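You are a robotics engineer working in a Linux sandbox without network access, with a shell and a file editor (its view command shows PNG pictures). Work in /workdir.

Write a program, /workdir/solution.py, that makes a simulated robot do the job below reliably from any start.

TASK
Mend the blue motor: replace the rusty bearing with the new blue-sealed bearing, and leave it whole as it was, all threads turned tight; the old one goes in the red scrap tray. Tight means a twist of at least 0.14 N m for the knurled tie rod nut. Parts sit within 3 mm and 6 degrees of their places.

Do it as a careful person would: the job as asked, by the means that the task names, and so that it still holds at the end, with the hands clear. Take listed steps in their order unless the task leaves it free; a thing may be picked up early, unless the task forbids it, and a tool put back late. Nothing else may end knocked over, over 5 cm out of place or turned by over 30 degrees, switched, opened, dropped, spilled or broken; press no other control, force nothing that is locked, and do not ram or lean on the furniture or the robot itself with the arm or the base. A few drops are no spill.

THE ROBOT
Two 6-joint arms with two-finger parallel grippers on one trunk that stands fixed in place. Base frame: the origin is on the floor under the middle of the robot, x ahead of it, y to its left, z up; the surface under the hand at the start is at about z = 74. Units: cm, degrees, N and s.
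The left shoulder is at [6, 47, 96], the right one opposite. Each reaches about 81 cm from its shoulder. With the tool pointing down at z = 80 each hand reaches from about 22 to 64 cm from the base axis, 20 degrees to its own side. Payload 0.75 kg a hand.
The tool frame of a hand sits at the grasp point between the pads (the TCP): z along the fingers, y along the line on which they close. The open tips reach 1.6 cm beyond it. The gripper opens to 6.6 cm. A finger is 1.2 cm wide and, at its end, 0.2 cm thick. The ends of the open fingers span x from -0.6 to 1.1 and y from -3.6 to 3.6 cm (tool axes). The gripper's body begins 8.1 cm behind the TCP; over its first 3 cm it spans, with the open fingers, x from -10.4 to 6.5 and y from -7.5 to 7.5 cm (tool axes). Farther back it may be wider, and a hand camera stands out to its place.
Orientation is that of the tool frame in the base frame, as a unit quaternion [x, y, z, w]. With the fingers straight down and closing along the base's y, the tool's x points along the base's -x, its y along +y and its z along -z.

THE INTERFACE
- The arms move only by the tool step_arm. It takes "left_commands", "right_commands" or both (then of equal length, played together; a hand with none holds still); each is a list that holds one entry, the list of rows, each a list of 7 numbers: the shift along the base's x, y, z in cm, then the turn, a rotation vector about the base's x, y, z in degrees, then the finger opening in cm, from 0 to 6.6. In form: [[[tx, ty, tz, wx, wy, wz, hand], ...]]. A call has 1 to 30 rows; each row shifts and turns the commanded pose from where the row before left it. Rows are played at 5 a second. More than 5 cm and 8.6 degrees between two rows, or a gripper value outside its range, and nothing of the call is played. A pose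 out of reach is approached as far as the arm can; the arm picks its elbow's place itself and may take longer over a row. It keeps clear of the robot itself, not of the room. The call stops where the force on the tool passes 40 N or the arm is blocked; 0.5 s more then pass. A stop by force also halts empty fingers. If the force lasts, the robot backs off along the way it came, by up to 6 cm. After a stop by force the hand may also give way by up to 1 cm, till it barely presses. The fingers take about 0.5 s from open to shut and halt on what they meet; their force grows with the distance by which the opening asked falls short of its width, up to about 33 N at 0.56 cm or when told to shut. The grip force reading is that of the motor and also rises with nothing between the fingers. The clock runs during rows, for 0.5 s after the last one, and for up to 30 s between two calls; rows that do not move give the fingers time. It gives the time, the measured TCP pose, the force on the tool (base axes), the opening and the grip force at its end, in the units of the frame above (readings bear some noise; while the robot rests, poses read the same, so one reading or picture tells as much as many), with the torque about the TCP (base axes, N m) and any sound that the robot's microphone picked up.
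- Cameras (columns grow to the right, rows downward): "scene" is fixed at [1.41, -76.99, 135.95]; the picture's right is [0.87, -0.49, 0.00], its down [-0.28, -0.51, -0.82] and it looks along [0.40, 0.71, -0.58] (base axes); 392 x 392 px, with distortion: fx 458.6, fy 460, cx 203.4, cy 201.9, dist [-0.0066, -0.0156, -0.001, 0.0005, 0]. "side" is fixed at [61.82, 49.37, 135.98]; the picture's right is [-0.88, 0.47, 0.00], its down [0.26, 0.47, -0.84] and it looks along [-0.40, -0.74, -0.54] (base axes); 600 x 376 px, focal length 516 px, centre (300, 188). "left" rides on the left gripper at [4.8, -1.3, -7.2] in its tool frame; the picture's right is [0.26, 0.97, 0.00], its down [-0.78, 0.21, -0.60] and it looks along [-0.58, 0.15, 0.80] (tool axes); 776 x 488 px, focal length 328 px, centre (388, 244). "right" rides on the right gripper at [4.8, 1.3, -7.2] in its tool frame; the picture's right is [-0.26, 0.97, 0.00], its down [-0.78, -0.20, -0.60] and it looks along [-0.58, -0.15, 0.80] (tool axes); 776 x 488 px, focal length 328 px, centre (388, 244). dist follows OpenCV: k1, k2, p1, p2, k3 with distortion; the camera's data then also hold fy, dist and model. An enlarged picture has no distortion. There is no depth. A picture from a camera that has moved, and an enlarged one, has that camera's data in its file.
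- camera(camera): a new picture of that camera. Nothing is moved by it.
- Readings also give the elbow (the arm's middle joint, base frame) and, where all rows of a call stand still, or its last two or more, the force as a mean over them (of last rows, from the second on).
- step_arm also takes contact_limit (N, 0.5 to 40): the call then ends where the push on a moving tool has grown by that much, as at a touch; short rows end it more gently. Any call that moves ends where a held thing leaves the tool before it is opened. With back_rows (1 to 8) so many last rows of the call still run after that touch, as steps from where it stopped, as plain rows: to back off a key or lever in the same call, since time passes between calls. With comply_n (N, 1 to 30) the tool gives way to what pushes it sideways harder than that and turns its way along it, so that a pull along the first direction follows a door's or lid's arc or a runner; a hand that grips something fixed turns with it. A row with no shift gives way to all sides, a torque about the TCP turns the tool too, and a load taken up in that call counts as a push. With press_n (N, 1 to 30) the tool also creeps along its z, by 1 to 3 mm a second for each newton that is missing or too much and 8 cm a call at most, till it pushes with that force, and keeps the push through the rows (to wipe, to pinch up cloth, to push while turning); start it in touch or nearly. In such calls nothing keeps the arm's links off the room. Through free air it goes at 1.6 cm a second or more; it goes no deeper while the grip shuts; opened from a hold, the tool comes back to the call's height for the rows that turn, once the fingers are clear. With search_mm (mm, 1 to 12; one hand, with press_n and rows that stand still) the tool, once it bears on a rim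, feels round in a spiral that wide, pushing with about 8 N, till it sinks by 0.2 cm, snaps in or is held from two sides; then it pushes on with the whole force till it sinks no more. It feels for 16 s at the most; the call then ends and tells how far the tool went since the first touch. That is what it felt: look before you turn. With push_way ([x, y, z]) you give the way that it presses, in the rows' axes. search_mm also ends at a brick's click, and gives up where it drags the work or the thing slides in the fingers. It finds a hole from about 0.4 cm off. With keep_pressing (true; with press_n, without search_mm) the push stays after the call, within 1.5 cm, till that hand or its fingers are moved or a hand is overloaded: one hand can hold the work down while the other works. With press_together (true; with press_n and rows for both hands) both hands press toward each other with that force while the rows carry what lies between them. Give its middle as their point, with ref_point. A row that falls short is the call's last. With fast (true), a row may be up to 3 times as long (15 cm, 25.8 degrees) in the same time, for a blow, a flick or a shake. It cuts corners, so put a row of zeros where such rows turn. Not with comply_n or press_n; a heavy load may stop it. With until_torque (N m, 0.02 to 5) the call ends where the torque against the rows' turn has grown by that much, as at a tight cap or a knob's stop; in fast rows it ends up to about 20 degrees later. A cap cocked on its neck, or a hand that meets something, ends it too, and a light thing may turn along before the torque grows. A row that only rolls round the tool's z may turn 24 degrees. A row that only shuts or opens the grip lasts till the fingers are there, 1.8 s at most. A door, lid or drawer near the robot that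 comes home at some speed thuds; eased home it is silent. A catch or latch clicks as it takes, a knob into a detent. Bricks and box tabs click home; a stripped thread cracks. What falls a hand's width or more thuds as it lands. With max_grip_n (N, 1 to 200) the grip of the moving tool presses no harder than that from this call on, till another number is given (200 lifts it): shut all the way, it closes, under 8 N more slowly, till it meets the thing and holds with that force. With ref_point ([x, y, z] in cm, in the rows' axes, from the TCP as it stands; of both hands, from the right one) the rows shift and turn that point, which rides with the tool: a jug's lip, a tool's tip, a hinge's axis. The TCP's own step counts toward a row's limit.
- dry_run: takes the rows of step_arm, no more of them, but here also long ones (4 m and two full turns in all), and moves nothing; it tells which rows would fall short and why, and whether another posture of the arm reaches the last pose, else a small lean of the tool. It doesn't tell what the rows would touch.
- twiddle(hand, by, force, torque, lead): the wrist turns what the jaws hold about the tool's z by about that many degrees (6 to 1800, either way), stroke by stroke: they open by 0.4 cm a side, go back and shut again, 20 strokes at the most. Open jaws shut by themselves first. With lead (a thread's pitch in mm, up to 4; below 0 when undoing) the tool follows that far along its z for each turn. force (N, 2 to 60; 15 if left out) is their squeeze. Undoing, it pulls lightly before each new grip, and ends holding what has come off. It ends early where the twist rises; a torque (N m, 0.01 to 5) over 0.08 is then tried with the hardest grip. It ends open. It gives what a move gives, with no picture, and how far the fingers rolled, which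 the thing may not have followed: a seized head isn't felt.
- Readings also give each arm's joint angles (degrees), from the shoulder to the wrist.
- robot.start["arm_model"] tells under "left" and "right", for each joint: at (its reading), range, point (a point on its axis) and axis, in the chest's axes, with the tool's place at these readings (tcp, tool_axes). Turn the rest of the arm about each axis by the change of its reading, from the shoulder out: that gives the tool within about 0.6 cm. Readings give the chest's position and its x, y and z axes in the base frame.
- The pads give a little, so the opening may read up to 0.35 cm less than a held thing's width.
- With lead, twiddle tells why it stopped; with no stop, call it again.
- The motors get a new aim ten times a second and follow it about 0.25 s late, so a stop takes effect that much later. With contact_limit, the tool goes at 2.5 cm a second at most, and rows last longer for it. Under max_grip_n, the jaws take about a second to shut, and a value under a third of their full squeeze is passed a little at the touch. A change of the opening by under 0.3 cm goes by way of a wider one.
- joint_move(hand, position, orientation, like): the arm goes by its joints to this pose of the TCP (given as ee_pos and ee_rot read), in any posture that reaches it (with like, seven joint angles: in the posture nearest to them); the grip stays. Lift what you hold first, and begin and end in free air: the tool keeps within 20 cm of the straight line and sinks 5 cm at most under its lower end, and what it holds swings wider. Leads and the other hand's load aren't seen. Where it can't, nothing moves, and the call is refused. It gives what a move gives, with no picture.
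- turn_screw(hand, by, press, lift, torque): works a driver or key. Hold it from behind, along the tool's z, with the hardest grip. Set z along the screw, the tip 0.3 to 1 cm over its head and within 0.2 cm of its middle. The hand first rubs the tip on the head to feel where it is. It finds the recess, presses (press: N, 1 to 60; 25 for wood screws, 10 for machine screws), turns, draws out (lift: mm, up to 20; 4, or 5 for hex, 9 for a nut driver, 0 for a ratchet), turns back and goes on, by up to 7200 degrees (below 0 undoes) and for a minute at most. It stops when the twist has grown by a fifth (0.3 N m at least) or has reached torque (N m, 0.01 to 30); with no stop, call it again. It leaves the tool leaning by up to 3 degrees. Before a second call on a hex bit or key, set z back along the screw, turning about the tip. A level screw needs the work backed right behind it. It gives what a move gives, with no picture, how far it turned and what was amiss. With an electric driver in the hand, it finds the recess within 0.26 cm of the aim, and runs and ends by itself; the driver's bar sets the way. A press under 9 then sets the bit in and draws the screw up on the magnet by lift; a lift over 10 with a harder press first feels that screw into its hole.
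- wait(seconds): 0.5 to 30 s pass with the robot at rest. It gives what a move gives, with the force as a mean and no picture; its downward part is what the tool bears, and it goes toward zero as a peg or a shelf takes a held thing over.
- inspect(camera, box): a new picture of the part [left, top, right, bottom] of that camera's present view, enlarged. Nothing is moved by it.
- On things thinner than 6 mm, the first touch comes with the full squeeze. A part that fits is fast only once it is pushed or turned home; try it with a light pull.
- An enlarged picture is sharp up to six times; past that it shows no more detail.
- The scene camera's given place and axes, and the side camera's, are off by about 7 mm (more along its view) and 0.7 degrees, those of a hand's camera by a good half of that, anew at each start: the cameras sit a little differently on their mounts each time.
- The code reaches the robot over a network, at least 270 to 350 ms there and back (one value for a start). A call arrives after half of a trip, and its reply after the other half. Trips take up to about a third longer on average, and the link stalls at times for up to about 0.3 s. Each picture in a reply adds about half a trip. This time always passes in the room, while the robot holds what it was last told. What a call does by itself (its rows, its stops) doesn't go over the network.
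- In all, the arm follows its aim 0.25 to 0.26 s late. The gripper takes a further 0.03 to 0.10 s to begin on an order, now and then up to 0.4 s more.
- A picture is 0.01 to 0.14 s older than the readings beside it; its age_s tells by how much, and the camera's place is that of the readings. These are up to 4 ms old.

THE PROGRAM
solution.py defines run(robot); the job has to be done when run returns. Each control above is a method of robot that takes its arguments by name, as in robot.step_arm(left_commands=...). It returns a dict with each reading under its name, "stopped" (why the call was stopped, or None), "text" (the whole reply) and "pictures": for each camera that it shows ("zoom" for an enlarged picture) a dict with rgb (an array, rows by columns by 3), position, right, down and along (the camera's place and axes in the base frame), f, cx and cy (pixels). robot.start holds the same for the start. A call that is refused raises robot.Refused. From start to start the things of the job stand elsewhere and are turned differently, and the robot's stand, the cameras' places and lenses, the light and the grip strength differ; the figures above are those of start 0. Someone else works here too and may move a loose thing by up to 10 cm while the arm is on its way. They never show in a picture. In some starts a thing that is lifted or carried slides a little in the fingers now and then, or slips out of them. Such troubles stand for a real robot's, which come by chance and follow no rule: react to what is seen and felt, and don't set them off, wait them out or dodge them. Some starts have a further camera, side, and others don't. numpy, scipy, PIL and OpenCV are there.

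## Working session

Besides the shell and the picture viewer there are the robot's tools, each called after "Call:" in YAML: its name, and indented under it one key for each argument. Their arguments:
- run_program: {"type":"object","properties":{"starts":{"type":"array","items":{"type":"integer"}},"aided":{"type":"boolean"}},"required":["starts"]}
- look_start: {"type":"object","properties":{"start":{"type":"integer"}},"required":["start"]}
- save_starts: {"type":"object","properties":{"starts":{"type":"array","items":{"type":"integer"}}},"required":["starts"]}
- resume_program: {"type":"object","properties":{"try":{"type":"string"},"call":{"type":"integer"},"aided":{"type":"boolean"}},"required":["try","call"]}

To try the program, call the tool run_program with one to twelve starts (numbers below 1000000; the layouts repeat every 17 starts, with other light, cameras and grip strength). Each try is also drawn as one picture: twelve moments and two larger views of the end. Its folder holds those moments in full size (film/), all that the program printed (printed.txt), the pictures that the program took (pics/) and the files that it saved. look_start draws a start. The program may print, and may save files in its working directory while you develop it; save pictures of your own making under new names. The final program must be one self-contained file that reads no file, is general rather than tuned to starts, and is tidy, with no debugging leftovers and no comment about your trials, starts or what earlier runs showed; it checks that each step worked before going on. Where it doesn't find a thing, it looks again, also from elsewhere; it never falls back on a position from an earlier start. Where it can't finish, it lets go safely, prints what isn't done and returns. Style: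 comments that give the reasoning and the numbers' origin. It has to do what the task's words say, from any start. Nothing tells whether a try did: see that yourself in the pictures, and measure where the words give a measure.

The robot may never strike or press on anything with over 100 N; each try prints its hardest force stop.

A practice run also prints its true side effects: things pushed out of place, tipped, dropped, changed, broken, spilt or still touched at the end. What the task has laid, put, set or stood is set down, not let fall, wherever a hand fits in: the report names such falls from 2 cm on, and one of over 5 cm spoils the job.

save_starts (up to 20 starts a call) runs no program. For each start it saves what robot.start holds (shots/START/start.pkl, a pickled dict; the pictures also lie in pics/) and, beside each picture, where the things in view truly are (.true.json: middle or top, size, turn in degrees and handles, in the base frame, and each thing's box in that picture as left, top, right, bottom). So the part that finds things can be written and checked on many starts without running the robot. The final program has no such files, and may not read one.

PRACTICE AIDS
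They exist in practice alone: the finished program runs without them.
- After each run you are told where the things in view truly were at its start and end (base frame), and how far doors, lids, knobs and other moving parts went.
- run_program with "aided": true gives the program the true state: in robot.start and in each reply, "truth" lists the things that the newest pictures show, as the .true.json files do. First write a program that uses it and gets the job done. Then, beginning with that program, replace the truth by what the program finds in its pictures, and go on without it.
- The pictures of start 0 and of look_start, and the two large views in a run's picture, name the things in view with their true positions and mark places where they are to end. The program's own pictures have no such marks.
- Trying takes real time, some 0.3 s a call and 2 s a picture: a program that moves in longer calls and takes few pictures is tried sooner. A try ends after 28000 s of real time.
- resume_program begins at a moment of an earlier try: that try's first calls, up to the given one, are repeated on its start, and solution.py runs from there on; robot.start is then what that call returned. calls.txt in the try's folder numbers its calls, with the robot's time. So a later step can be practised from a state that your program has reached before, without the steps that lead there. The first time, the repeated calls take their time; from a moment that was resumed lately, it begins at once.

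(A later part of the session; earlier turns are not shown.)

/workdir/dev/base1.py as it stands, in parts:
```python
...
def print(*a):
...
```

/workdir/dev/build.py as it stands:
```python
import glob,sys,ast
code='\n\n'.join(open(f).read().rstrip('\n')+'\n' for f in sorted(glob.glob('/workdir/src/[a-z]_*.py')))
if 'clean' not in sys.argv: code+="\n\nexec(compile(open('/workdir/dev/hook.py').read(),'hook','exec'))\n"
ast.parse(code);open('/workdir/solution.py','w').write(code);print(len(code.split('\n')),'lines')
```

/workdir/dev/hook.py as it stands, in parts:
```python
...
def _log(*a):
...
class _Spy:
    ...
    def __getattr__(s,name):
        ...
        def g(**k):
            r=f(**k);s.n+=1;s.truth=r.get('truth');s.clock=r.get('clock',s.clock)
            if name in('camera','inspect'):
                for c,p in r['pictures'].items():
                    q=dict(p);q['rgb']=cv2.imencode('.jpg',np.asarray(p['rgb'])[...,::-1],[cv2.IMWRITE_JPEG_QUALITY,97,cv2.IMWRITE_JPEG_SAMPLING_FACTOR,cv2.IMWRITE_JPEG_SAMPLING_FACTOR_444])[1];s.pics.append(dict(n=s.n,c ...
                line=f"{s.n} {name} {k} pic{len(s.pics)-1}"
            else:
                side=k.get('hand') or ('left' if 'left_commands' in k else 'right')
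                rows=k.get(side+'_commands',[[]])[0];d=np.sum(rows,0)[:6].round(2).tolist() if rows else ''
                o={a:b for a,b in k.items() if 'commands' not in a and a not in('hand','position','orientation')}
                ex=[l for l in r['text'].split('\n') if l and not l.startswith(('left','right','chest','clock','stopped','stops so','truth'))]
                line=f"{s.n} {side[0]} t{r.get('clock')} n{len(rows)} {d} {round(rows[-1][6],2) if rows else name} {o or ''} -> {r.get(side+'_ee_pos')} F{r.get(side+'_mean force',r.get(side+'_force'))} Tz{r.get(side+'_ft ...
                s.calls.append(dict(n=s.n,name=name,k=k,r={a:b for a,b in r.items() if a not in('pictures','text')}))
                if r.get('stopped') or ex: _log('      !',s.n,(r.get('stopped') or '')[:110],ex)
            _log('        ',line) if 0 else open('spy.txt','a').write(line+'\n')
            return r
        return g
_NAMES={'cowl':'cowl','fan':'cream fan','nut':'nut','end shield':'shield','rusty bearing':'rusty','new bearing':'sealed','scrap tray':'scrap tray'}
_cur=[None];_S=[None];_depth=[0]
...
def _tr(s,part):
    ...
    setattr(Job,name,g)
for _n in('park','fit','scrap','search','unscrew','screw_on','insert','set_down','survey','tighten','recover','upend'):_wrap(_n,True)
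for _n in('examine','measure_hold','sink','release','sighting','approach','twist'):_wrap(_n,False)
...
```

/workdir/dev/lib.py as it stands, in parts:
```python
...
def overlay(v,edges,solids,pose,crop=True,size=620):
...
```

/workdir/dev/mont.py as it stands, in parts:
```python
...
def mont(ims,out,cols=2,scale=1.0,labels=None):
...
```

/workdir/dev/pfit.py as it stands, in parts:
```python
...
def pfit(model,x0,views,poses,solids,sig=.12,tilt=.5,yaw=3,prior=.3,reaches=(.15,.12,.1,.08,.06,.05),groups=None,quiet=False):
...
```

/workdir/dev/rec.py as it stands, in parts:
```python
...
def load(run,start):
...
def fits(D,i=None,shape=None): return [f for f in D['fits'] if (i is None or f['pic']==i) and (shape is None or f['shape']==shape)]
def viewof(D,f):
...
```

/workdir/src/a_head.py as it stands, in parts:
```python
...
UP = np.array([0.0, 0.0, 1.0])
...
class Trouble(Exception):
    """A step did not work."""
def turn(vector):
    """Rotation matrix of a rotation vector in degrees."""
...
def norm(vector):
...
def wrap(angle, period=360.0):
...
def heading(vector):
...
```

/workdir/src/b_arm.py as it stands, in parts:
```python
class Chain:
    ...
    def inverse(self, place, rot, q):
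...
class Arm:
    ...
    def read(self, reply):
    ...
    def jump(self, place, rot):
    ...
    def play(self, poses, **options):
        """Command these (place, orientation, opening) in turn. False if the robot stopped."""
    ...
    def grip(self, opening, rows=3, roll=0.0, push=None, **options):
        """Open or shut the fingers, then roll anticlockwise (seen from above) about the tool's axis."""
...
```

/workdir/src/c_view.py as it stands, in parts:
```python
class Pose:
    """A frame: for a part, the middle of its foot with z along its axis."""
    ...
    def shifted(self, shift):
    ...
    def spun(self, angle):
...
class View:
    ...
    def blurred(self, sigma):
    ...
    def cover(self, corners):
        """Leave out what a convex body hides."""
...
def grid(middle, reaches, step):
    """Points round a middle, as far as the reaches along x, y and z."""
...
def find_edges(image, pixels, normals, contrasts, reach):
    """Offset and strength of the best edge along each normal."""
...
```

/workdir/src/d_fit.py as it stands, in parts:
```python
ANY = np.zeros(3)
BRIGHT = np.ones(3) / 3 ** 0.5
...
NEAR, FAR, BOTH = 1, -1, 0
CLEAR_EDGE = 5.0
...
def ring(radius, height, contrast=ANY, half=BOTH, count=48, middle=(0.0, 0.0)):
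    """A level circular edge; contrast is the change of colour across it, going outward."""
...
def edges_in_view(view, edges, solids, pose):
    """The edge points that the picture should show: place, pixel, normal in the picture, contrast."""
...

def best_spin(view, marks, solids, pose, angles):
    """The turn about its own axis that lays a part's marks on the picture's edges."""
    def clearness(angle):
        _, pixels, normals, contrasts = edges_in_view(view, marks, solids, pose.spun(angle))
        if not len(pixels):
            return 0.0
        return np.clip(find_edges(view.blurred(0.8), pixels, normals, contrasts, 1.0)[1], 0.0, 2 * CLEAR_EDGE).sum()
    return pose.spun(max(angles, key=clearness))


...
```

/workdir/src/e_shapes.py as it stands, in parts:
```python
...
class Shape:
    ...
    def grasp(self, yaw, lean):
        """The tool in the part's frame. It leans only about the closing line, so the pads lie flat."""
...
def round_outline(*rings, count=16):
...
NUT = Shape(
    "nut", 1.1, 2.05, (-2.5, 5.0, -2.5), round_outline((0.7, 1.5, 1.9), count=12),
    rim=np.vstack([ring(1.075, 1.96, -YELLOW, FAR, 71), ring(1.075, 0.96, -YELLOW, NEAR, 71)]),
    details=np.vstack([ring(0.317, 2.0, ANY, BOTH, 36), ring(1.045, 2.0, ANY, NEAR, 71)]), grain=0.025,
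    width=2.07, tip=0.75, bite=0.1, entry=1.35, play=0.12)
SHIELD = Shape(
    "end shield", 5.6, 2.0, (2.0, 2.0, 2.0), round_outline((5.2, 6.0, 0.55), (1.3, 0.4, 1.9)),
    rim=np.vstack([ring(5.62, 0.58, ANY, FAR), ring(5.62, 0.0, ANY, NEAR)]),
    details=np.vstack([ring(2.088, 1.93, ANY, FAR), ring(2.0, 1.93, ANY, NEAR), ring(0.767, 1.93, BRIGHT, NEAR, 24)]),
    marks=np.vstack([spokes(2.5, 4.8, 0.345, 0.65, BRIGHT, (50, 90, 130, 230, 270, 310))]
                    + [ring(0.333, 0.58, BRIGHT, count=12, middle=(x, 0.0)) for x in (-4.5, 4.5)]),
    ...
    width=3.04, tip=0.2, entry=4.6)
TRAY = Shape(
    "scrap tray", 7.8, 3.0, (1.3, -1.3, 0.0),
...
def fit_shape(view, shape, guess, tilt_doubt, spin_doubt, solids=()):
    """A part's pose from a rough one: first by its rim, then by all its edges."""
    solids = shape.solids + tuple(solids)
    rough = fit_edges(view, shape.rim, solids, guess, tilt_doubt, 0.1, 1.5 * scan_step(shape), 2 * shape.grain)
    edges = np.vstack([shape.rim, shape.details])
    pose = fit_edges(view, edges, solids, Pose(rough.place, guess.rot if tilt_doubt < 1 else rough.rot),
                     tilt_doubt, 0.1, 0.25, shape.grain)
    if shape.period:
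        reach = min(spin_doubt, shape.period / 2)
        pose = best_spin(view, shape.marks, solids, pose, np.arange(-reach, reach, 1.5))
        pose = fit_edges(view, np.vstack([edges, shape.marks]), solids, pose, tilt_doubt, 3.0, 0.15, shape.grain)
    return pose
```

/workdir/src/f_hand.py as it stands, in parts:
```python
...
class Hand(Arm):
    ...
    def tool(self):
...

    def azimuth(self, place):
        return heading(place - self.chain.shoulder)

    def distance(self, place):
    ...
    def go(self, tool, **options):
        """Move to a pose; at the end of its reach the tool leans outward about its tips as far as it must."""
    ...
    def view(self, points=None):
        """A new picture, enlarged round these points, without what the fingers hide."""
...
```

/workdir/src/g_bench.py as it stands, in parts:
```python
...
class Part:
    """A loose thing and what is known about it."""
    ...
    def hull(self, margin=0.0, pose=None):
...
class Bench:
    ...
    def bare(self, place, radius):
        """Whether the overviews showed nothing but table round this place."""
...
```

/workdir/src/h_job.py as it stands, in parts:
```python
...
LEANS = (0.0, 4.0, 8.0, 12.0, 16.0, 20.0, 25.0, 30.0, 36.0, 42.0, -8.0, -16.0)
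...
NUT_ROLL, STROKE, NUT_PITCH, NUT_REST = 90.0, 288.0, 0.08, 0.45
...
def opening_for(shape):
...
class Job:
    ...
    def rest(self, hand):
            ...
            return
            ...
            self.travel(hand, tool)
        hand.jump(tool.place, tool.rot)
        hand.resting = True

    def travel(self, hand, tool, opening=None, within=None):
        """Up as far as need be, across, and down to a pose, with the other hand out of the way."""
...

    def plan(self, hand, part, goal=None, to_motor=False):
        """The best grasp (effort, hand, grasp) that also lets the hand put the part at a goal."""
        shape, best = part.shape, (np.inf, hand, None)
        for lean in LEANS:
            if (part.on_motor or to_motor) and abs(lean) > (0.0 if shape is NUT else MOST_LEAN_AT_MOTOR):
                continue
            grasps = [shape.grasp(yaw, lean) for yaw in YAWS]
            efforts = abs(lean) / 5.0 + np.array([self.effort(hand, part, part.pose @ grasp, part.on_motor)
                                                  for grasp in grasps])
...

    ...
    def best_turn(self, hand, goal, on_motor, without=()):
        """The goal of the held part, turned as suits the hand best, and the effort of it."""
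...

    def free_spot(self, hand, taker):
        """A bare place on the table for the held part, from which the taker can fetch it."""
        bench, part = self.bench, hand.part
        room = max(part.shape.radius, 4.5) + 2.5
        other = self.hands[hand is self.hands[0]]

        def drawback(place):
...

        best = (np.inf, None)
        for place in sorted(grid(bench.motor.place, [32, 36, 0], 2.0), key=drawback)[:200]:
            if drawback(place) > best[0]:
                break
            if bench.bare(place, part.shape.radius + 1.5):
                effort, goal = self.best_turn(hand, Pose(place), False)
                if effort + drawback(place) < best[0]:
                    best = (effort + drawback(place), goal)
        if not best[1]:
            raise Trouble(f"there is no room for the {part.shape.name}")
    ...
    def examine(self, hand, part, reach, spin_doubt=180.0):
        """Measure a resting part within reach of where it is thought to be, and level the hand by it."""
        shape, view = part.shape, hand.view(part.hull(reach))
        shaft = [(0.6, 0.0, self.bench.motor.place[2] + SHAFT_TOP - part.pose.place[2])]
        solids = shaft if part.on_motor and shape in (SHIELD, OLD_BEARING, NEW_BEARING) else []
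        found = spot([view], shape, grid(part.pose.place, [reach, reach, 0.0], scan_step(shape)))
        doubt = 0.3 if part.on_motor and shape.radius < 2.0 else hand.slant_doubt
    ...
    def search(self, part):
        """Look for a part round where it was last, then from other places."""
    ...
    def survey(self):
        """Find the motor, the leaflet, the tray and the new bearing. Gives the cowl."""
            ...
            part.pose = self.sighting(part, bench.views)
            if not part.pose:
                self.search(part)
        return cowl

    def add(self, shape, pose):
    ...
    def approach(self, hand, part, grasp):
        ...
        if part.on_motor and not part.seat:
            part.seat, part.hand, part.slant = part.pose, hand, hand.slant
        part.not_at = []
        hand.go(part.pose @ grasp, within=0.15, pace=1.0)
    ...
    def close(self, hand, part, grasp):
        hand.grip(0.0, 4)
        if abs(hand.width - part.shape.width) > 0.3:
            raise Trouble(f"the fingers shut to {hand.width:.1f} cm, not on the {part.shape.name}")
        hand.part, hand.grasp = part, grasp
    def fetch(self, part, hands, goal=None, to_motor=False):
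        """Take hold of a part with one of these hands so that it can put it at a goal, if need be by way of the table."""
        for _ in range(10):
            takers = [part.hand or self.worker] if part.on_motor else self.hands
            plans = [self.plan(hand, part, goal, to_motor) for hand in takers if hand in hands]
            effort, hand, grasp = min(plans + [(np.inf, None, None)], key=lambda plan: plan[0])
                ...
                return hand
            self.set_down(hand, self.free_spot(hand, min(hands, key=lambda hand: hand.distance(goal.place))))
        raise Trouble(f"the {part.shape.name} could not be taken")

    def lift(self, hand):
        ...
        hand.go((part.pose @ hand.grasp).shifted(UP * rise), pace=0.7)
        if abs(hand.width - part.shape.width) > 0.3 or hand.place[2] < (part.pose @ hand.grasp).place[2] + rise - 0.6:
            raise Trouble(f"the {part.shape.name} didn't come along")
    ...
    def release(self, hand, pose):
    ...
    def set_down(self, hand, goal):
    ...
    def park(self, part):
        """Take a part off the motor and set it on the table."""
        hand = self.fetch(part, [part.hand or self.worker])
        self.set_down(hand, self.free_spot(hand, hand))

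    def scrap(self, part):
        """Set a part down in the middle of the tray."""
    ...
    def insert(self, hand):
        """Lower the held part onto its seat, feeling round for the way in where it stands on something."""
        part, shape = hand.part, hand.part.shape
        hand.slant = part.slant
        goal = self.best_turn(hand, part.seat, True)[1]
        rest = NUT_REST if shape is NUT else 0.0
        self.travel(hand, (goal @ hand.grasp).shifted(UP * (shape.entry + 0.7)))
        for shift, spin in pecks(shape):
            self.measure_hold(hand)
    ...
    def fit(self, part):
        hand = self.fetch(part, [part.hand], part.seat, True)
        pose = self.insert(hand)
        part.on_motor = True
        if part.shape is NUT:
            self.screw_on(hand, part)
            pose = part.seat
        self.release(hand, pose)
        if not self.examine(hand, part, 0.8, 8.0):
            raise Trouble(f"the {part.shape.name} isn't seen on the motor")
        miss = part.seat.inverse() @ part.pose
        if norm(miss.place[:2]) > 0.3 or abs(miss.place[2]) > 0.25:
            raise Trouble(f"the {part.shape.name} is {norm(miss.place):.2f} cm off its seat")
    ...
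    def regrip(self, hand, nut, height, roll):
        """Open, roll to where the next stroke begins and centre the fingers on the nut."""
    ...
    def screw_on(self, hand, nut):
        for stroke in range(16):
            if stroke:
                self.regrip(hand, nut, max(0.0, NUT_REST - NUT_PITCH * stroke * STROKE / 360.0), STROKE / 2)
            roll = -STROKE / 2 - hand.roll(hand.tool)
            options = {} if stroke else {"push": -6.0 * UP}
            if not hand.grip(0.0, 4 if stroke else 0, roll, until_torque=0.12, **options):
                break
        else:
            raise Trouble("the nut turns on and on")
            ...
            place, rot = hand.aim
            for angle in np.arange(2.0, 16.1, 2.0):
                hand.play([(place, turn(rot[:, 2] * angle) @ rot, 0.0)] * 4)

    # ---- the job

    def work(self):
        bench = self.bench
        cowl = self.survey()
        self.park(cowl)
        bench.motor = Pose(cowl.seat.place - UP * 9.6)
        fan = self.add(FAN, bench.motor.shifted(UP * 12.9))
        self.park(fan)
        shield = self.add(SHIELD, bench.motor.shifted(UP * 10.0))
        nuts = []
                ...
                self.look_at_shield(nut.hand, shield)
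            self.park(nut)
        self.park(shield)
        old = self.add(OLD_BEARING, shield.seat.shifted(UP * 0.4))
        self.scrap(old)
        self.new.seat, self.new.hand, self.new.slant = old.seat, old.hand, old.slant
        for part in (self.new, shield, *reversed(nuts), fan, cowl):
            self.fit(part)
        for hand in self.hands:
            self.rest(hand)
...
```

View /workdir/pics/o.png

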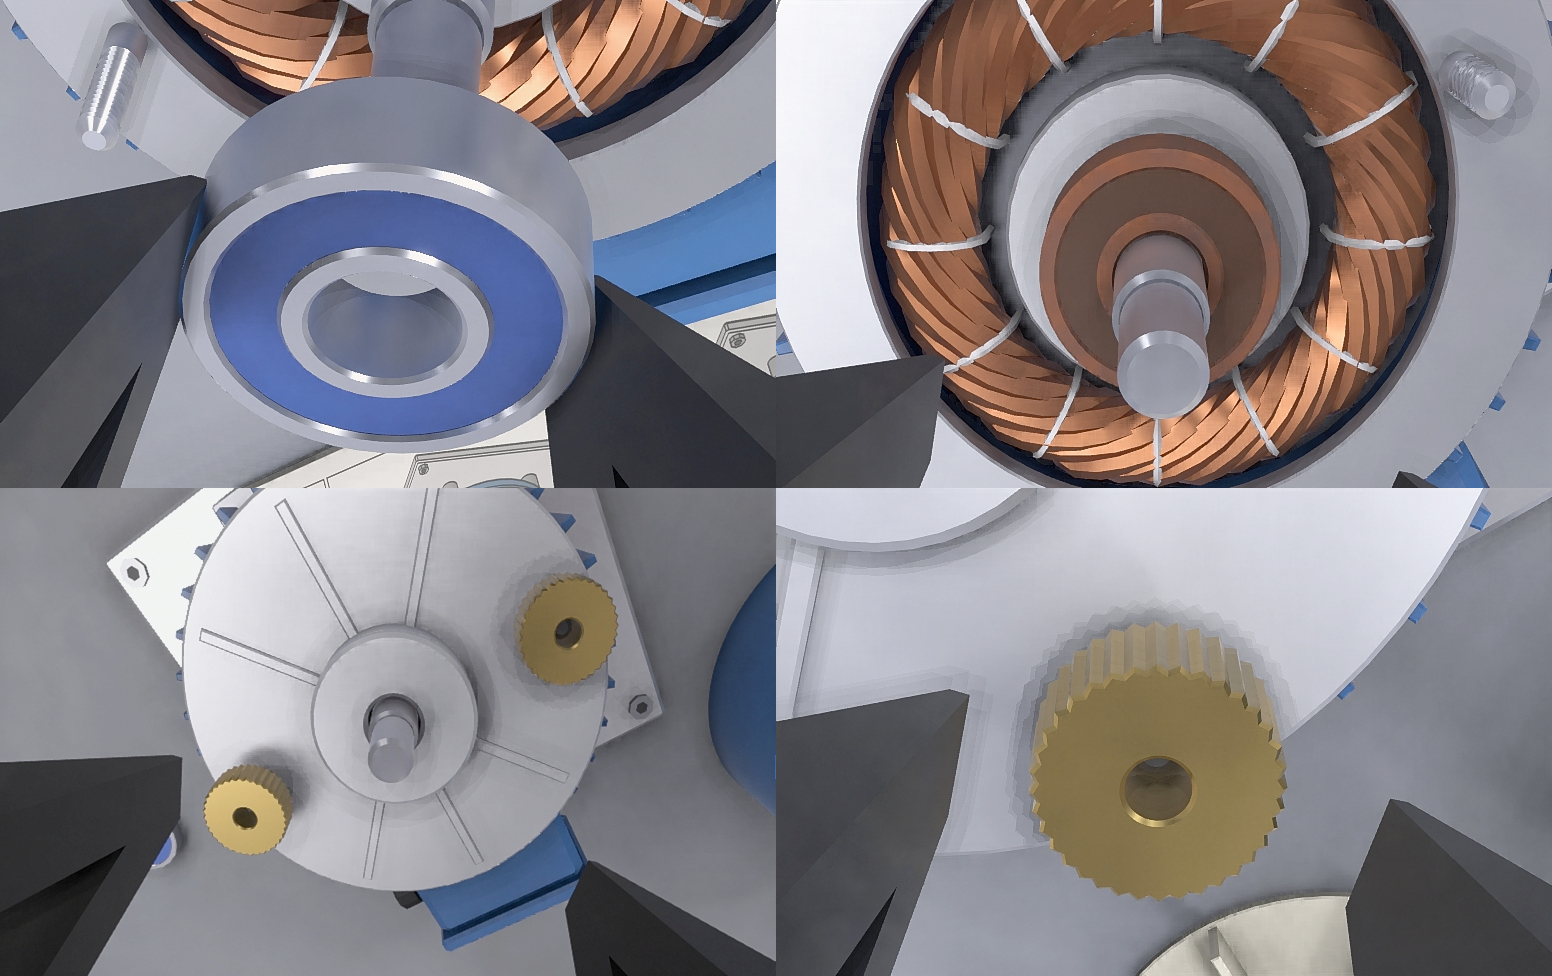

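```bash
cd /workdir/dev && python3 - <<'E'
from rec import *
for st in (2,5,0):
  D=load(20,st)
  for f in fits(D,shape='end shield')[1::2]:
    v=viewof(D,f);p=Pose(*f['pose'])
    out=[]
    for reach in (1.0,2.0,3.0):
        def clear(a):
            _,px,n,c=edges_in_view(v,SHIELD.marks,SHIELD.solids,p.spun(a))
            return np.clip(find_edges(v.blurred(.8),px,n,c,reach)[1],0,10).sum()
        A=np.arange(-90,90,1.);s=np.array([clear(a) for a in A])
        o=[]
        for k in range(3):
            i=s.argmax();o.append((int(wrap(heading(p.rot[:,0])+A[i]+90,180)),int(s[i])));s[abs(wrap(A-A[i],180))<12]=0
        out.append(o)
    print(st,f['pic'],round(v.f/norm(p.place-v.place)),round(p.quality,2),out)
E
```

```text
2 10 33 0.6 [[(0, 713), (-40, 529), (39, 513)], [(0, 723), (-40, 549), (39, 534)], [(0, 724), (-40, 561), (39, 543)]]
5 10 34 0.63 [[(0, 690), (39, 498), (-40, 488)], [(0, 702), (-40, 517), (39, 515)], [(0, 711), (-41, 539), (39, 525)]]
5 15 36 0.7 [[(0, 859), (39, 482), (-40, 441)], [(0, 870), (39, 504), (-40, 446)], [(0, 875), (39, 511), (-40, 465)]]
5 16 41 0.81 [[(0, 773), (40, 455), (-39, 424)], [(0, 776), (40, 462), (-39, 437)], [(0, 781), (40, 471), (-39, 447)]]
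0 10 33 0.7 [[(2, 732), (42, 551), (-37, 505)], [(2, 733), (42, 574), (-37, 537)], [(1, 768), (42, 585), (-37, 562)]]
0 13 33 0.73 [[(-2, 810), (37, 534), (-42, 497)], [(-2, 810), (37, 544), (-42, 512)], [(-2, 818), (37, 559), (-43, 532)]]
0 16 36 0.73 [[(3, 805), (43, 497), (-36, 441)], [(3, 849), (43, 499), (-36, 450)], [(3, 851), (44, 511), (-36, 454)]]
0 17 42 0.68 [[(3, 667), (43, 431), (-36, 314)], [(3, 738), (43, 445), (-36, 355)], [(3, 743), (43, 455), (-36, 366)]]
```

```bash
cd /workdir/dev && python3 - <<'E'
from rec import *
exec(open('pfit.py').read())
views=[];poses=[]
for st,ids,sh in((5,(17,18),'rusty bearing'),(0,(18,19),'rusty bearing'),(5,(26,),'new bearing')):
    D=load(20,st)
    for i in ids:
        f=max(fits(D,i,sh),key=lambda f:f['pose'][2]);views.append(viewof(D,f));poses.append(Pose(*f['pose'])@Pose([0,0,-.4]))
def model(x):
    return [ring(x[0],x[1],BRIGHT,count=72),ring(x[2],x[3],-BRIGHT,FAR),ring(x[2],x[4],-BRIGHT,NEAR),ring(1.6,1.33,ANY,FAR),ring(1.6,.4,ANY,NEAR),ring(1.4,1.3,ANY),ring(.5,x[5],ANY,FAR,24)]
sol=((1.55,.4,1.3),(.6,0,2.8),(.5,0,4.9))
# rough radius by scanning
v=views[0];p=poses[0]
for r in np.arange(1.8,6,.1):
    _,px,n,c=edges_in_view(v,ring(r,0,BRIGHT),sol,p)
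    if len(px):
        s=find_edges(v.blurred(1.2),px,n,c,3)[1];s2=find_edges(v.blurred(1.2),px,n,-c,3)[1];print(round(r,1),len(px),np.median(s).round(1),np.median(s2).round(1),end=' | ')
E
```

```text
1.8 29 5.4 0.0 | 1.9 33 3.8 0.0 | 2.0 39 1.4 0.0 | 2.1 43 0.7 24.0 | 2.2 43 0.0 8.5 | 2.3 43 1.9 1.2 | 2.4 43 2.0 1.1 | 2.5 44 2.5 0.8 | 2.6 45 5.6 1.0 | 2.7 45 3.4 0.6 | 2.8 48 2.0 0.6 | 2.9 48 1.4 0.8 | 3.0 48 3.3 1.0 | 3.1 45 1.7 0.7 | 3.2 43 1.6 0.7 | 3.3 42 1.3 1.4 | 3.4 41 0.8 5.1 | 3.5 40 1.6 0.3 | 3.6 39 0.1 5.5 | 3.7 38 0.0 4.8 | 3.8 35 0.0 13.6 | 3.9 32 0.4 6.4 | 4.0 30 10.2 0.3 | 4.1 29 6.0 0.0 | 4.2 27 34.6 0.0 | 4.3 26 0.3 0.4 | 4.4 26 0.3 0.3 | 4.5 25 0.3 0.3 | 4.6 23 0.1 0.4 | 4.7 22 0.3 0.4 | 4.8 20 0.2 0.2 | 4.9 20 0.4 0.4 | 5.0 19 0.4 0.2 | 5.1 19 0.2 0.4 | 5.2 17 0.2 0.2 | 5.3 17 0.4 0.3 | 5.4 13 0.3 0.3 | 5.5 10 0.2 0.4 | 5.6 7 0.1 5.4 | 5.7 6 1.3 17.2 | 5.8 4 4.0 0.0 | 5.9 4 0.7 0.0 | 
```

```bash
cd /workdir/dev && cat > st1.py <<'E'
from rec import *
exec(open('pfit.py').read())
views=[];poses=[]
for st,ids,sh in((5,(17,18),'rusty bearing'),(0,(18,19),'rusty bearing'),(5,(26,),'new bearing')):
    D=load(20,st)
    for i in ids:
        f=max(fits(D,i,sh),key=lambda f:f['pose'][2]);views.append(viewof(D,f));poses.append(Pose(*f['pose'])@Pose([0,0,-.4]))
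def model(x):
    return [ring(x[0],x[1],BRIGHT,count=72),ring(x[2],x[3],-BRIGHT,FAR),ring(x[4],x[5],-BRIGHT,NEAR),ring(1.6,1.33,ANY,FAR),ring(1.6,.4,ANY,NEAR),ring(1.4,1.3,ANY),ring(x[7],x[6],ANY,FAR,24)]
sol=((1.55,.4,1.3),(.55,0,2.8),(.45,0,4.8))
x,E,P=pfit(model,[4.2,0,2.1,-.2,2.1,-.2,4.9,.5],views,poses,sol,sig=.05,tilt=.3,reaches=(.25,.2,.15,.1,.08,.06,.05))
mont([overlay(v,E,sol,p,size=500) for v,p in zip(views,P)],'/workdir/pics/o.png',3)
E
python3 st1.py
```

```text
  x [4.231, -0.096, 2.156, -0.249, 2.184, -0.401, 5.068, 0.458]
  sd [0.011, 0.027, 0.014, 0.05, 0.009, 0.056, 0.066, 0.022]
  parts [(126, 0.71, 34.4), (96, 0.75, 36.8), (80, 0.91, 27.9), (113, 0.94, 27.9), (96, 0.98, 24.5), (207, 0.93, 18.5), (26, 0.42, 19.4)]
  pose [ 0.   -0.01  0.01] [-0.27  0.13  0.  ]
  pose [ 0.   -0.01  0.01] [-0.11  0.05  0.  ]
  pose [-0. -0.  0.] [-0.01  0.24  0.01]
  pose [0. 0. 0.] [0.08 0.17 0.01]
  pose [-0.01  0.01  0.03] [ 0.13 -0.14 -0.3 ]
```

View /workdir/pics/o.png

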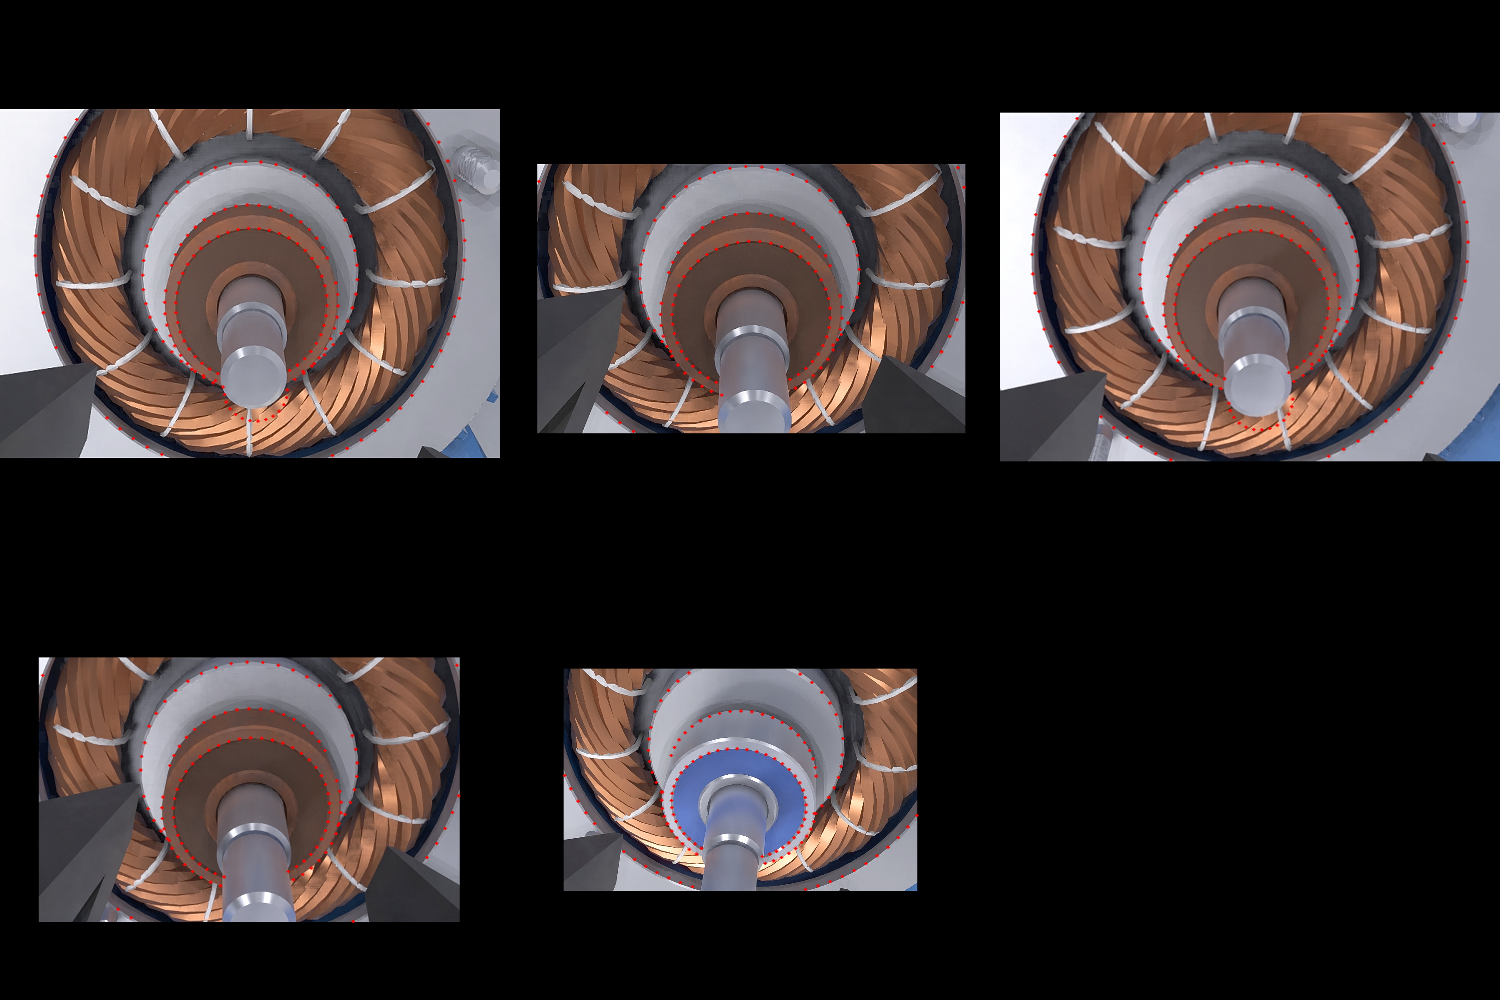

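```bash
cd /workdir && python3 - <<'E'
import re
def sub(f,a,b,n=1):
    s=open(f).read();assert s.count(a)>=1,(f,a);open(f,'w').write(s.replace(a,b) if n==0 else s.replace(a,b,n))
# spin search: finer, twice
sub('src/d_fit.py','''def best_spin(view, marks, solids, pose, angles):
    """The turn about its own axis that lays a part's marks on the picture's edges."""
    def clearness(angle):''','''def best_spin(view, marks, solids, pose, angles):
    """The turn about its own axis that lays a part's marks on the picture's edges."""
    reach = max(1.0, 0.06 * view.f / norm(pose.place - view.place))

    def clearness(angle):''')
sub('src/d_fit.py','contrasts, 1.0)[1], 0.0, 2 * CLEAR_EDGE).sum()','contrasts, reach)[1], 0.0, 2 * CLEAR_EDGE).sum()')
sub('src/e_shapes.py','''    if shape.period:
        reach = min(spin_doubt, shape.period / 2)
        pose = best_spin(view, shape.marks, solids, pose, np.arange(-reach, reach, 1.5))
''','''    reach = min(spin_doubt, shape.period / 2)
    for _ in range(int(np.ceil(reach / 50.0))):
        pose = best_spin(view, shape.marks, solids, pose, np.arange(-reach, reach, 1.0))
''')
sub('src/e_shapes.py','TRAY = Shape(','''STATOR = Shape(
    "open motor", 4.5, 0.1, (-1.0, -1.0, -1.0), round_outline((3.8, 4.7, -0.1)),
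    rim=ring(4.23, -0.1, BRIGHT, count=72), details=ring(2.17, -0.3, -BRIGHT), solids=((0.55, 0.0, 4.6),))
TRAY = Shape(''')
sub('src/f_hand.py','''    def azimuth(self''','''    def holds(self, shape):
        return self.opening == 0.0 and abs(self.width - shape.width) < 0.3

    def azimuth(self''')
J='src/h_job.py'
sub(J,'''        hand.jump(tool.place, tool.rot)
        hand.resting = True''','''        else:
            hand.jump(tool.place, tool.rot)
        hand.resting = True''')
sub(J,'''    def free_spot(self, hand, taker):
        """A bare place on the table for the held part, from which the taker can fetch it."""
        bench, part = self.bench, hand.part
''','''    def free_spot(self, hand, taker, goal=None, to_motor=False):
        """A bare place on the table for the held part, from which the taker can fetch it and put it at a goal."""
        bench, part = self.bench, hand.part
''')
sub(J,'''        for place in sorted(grid(bench.motor.place, [32, 36, 0], 2.0), key=drawback)[:200]:
            if drawback(place) > best[0]:
                break
            if bench.bare(place, part.shape.radius + 1.5):
                effort, goal = self.best_turn(hand, Pose(place), False)
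                if effort + drawback(place) < best[0]:
                    best = (effort + drawback(place), goal)
''','''        for place in sorted(grid(bench.motor.place, [32, 36, 0], 2.0), key=drawback)[:500]:
            if drawback(place) > best[0]:
                break
            if bench.bare(place, part.shape.radius + 1.5):
                effort, pose = self.best_turn(hand, Pose(place), False)
                if taker is not hand and effort + drawback(place) < best[0]:
                    effort += self.plan(taker, part, goal, to_motor, pose)[0]
                if effort + drawback(place) < best[0]:
                    best = (effort + drawback(place), pose)
''')
sub(J,'''    def plan(self, hand, part, goal=None, to_motor=False):
        """The best grasp (effort, hand, grasp) that also lets the hand put the part at a goal."""
        shape, best = part.shape, (np.inf, hand, None)
        for lean in LEANS:
''','''    def plan(self, hand, part, goal=None, to_motor=False, pose=None):
        """The best grasp (effort, hand, grasp) that also lets the hand put the part at a goal."""
        shape, best = part.shape, (np.inf, hand, None)
        for lean in LEANS:
            if abs(lean) / 5.0 > best[0]:
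                continue
''')
sub(J,'self.effort(hand, part, part.pose @ grasp, part.on_motor)','self.effort(hand, part, (pose or part.pose) @ grasp, part.on_motor)')
sub(J,'''        shape, view = part.shape, hand.view(part.hull(reach))
''','''        shape, view = part.shape, hand.view(part.hull(reach))
        if hand.part:
            view.cover(hand.part.hull(0.3, hand.tool @ hand.grasp.inverse()))
''')
sub(J,'''        if abs(hand.width - part.shape.width) > 0.3:
            raise Trouble(f"the fingers shut''','''        if not hand.holds(part.shape):
            raise Trouble(f"the fingers shut''')
sub(J,'''            takers = [part.hand or self.worker] if part.on_motor else self.hands
''','''            if not part.pose:
                self.search(part)
            takers = [part.hand] if part.on_motor and part.hand else self.hands
''')
sub(J,'''            self.set_down(hand, self.free_spot(hand, min(hands, key=lambda hand: hand.distance(goal.place))))
''','''            taker = min(hands, key=lambda hand: hand.distance(goal.place))
            self.set_down(hand, self.free_spot(hand, taker, goal, to_motor))
''')
sub(J,'''        if abs(hand.width - part.shape.width) > 0.3 or hand.place[2]''','''        if not hand.holds(part.shape) or hand.place[2]''')
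sub(J,'''        hand = self.fetch(part, [part.hand or self.worker])
        self.set_down(hand, self.free_spot(hand, hand))
''','''        if part.on_motor:
            hand = self.fetch(part, [part.hand])
            self.set_down(hand, self.free_spot(hand, hand))
''')
sub(J,'''        hand.slant = part.slant
        goal = self.best_turn(hand, part.seat, True)[1]
        rest = NUT_REST if shape is NUT else 0.0
        self.travel(hand, (goal @ hand.grasp).shifted(UP * (shape.entry + 0.7)))
''','''        if part.hand:
            hand.slant = part.slant
        goal = self.best_turn(hand, part.seat, True)[1]
        rest = NUT_REST if shape is NUT else 0.0
        self.travel(hand, (goal @ hand.grasp).shifted(UP * (shape.entry + 1.0)))
        if not part.hand:
            stator = Part(STATOR, goal.shifted(-0.4 * UP))
            if not self.examine(hand, stator, 1.5):
                raise Trouble("the open motor isn't seen")
            goal = part.seat = stator.pose.shifted(0.4 * UP)
''')
sub(J,'''        hand = self.fetch(part, [part.hand], part.seat, True)
        pose = self.insert(hand)
        part.on_motor = True
        if part.shape is NUT:
            self.screw_on(hand, part)
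            pose = part.seat
        self.release(hand, pose)
''','''        hand = self.fetch(part, [part.hand] if part.hand else self.hands, part.seat, True)
        pose = self.insert(hand)
        part.on_motor = True
        if part.shape is NUT:
            self.screw_on(hand, part)
            pose = part.seat
        self.release(hand, pose)
''')
sub(J,'if norm(miss.place[:2]) > 0.3 or','if norm(miss.place[:2]) > 0.6 or')
sub(J,'''            if stroke:
                self.regrip(hand, nut, max(0.0, NUT_REST - NUT_PITCH * stroke * STROKE / 360.0), STROKE / 2)
            roll = -STROKE / 2 - hand.roll(hand.tool)
            options = {} if stroke else {"push": -6.0 * UP}
            if not hand.grip(0.0, 4 if stroke else 0, roll, until_torque=0.12, **options):
                break
''','''            self.regrip(hand, nut, max(0.0, NUT_REST - NUT_PITCH * stroke * STROKE / 360.0), STROKE / 2)
            hand.grip(0.0, 4)
            if not hand.grip(0.0, 0, -STROKE, until_torque=0.12, push=-6.0 * UP * (stroke < 2)):
                break
''')
sub(J,'''            for angle in np.arange(2.0, 16.1, 2.0):
                hand.play([(place, turn(rot[:, 2] * angle) @ rot, 0.0)] * 4)
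''','''            for angle in (0, 0, 0, 1, 2, 3, 4, 5, 6, 8, 10, 13, 16, 20, 25, 30, 35, 40):
                hand.play([(place, turn(rot[:, 2] * angle) @ rot, 0.0)] * 2)
''')
sub(J,'''    def work(self):
        bench = self.bench
        cowl = self.survey()
        self.park(cowl)
''','''    def let_go(self, hand, part):
        """After a mishap: set down what the hand still holds, or open it, and get clear."""
        if hand.part and hand.holds(part.shape):
            part.on_motor = False
            self.set_down(hand, self.free_spot(hand, hand))
            return
        if hand.part and not part.on_motor:
            part.pose = Pose([*hand.place[:2], self.bench.motor.place[2]])
        hand.part = None
        hand.grip(opening_for(part.shape))
        hand.go(hand.tool.shifted(UP * 4.0), pace=1.0)

    def persist(self, step, part):
        """Do a step, and begin it anew where something goes wrong."""
        busy = False
        for _ in range(6):
            try:
                for hand in self.hands:
                    if busy and not hand.resting:
                        self.let_go(hand, part)
                return step(part)
            except Trouble as trouble:
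                print(f"{part.shape.name}: {trouble}")
                busy = True
        raise Trouble(f"giving up at the {part.shape.name}")

    def work(self):
        bench = self.bench
        cowl = self.survey()
        cowl.hand = self.worker
        self.persist(self.park, cowl)
''')
sub(J,'''        self.park(fan)
''','''        fan.hand = self.worker
        self.persist(self.park, fan)
''')
sub(J,'''            self.park(nut)
        self.park(shield)
''','''            self.persist(self.park, nut)
        shield.hand = self.worker
        self.persist(self.park, shield)
''')
sub(J,'''        self.scrap(old)
        self.new.seat, self.new.hand, self.new.slant = old.seat, old.hand, old.slant
''','''        self.persist(self.scrap, old)
        self.new.seat = shield.seat.shifted(UP * 0.4)
''')
sub(J,'            self.fit(part)\n','            self.persist(self.fit, part)\n')
sub(J,'''            part.seat, part.hand, part.slant = part.pose, hand, hand.slant
''','''            part.seat, part.slant = part.pose, hand.slant
''')
H='dev/hook.py'
sub(H,"'scrap tray':'scrap tray'}","'scrap tray':'scrap tray','open motor':'blue motor'}")
sub(H,"""            if name in('camera','inspect'):
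""","""            _watch(s)
            if name in('camera','inspect'):
""")
sub(H,"_NAMES=","""_last={}
def _watch(s):
    # things that jump while no hand is near them
    seen={}
    for t in s.truth or []:
        if 'centre' in t:seen.setdefault(t['name'],[]).append(t)
    for k,T in seen.items():
        old=_last.setdefault(k,[]);cap=2 if 'nut' in k else 1
        for t in T:
            c=np.array(t['centre']);j=min(range(len(old)),key=lambda j:norm(old[j]-c),default=None)
            if j is None or len(old)<cap and norm(old[j]-c)>5 and not(_cur[0] and _NAMES[_cur[0].shape.name] in k and any(h.part for h in _S[1].hands)):old.append(c);continue
            busy=len(_S)>1 and hasattr(_S[1],'hands') and any(h.part and _NAMES[h.part.shape.name] in k for h in _S[1].hands)
            if norm(old[j]-c)>1.6 and not busy:_log('      ~',s.n,k,'moved',old[j],'->',c,'tilt',t['tilt'])
            old[j]=c
def print(*a):_log('>>>',*a,_tr(_S[0],_cur[0]) if _cur[0] else '');builtins.print(*a)
_NAMES=""")
sub(H,"'tighten','recover','upend'","'tighten','let_go','upend'")
E
python3 dev/build.py; cat > dev/brief.py <<'E'
import sys,glob,re
run=int(sys.argv[1])
for d in sorted(glob.glob(f'/workdir/runs/{run:03d}_start*'),key=lambda d:int(d.split('start')[1])):
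    try:L=open(d+'/log.txt').read().split('\n')
    except: print(d,'no log');continue
    print('==',d.split('/')[-1],[l for l in L if l.startswith('END')])
    last=''
    for l in L:
        if re.match(r'\[\d+ t\d+\] (park|fit|scrap)',l):last=l
        if l.startswith('>>>') or ' ~ ' in l or 'Trouble:' in l or 'Error' in l or 'Refused' in l or(' ! ' in l and 'pop' not in l and 'click' not in l and 'torque' not in l):print('  ',last[:28].ljust(28),l.strip()[:170])
E
```

```text
1239 lines
```

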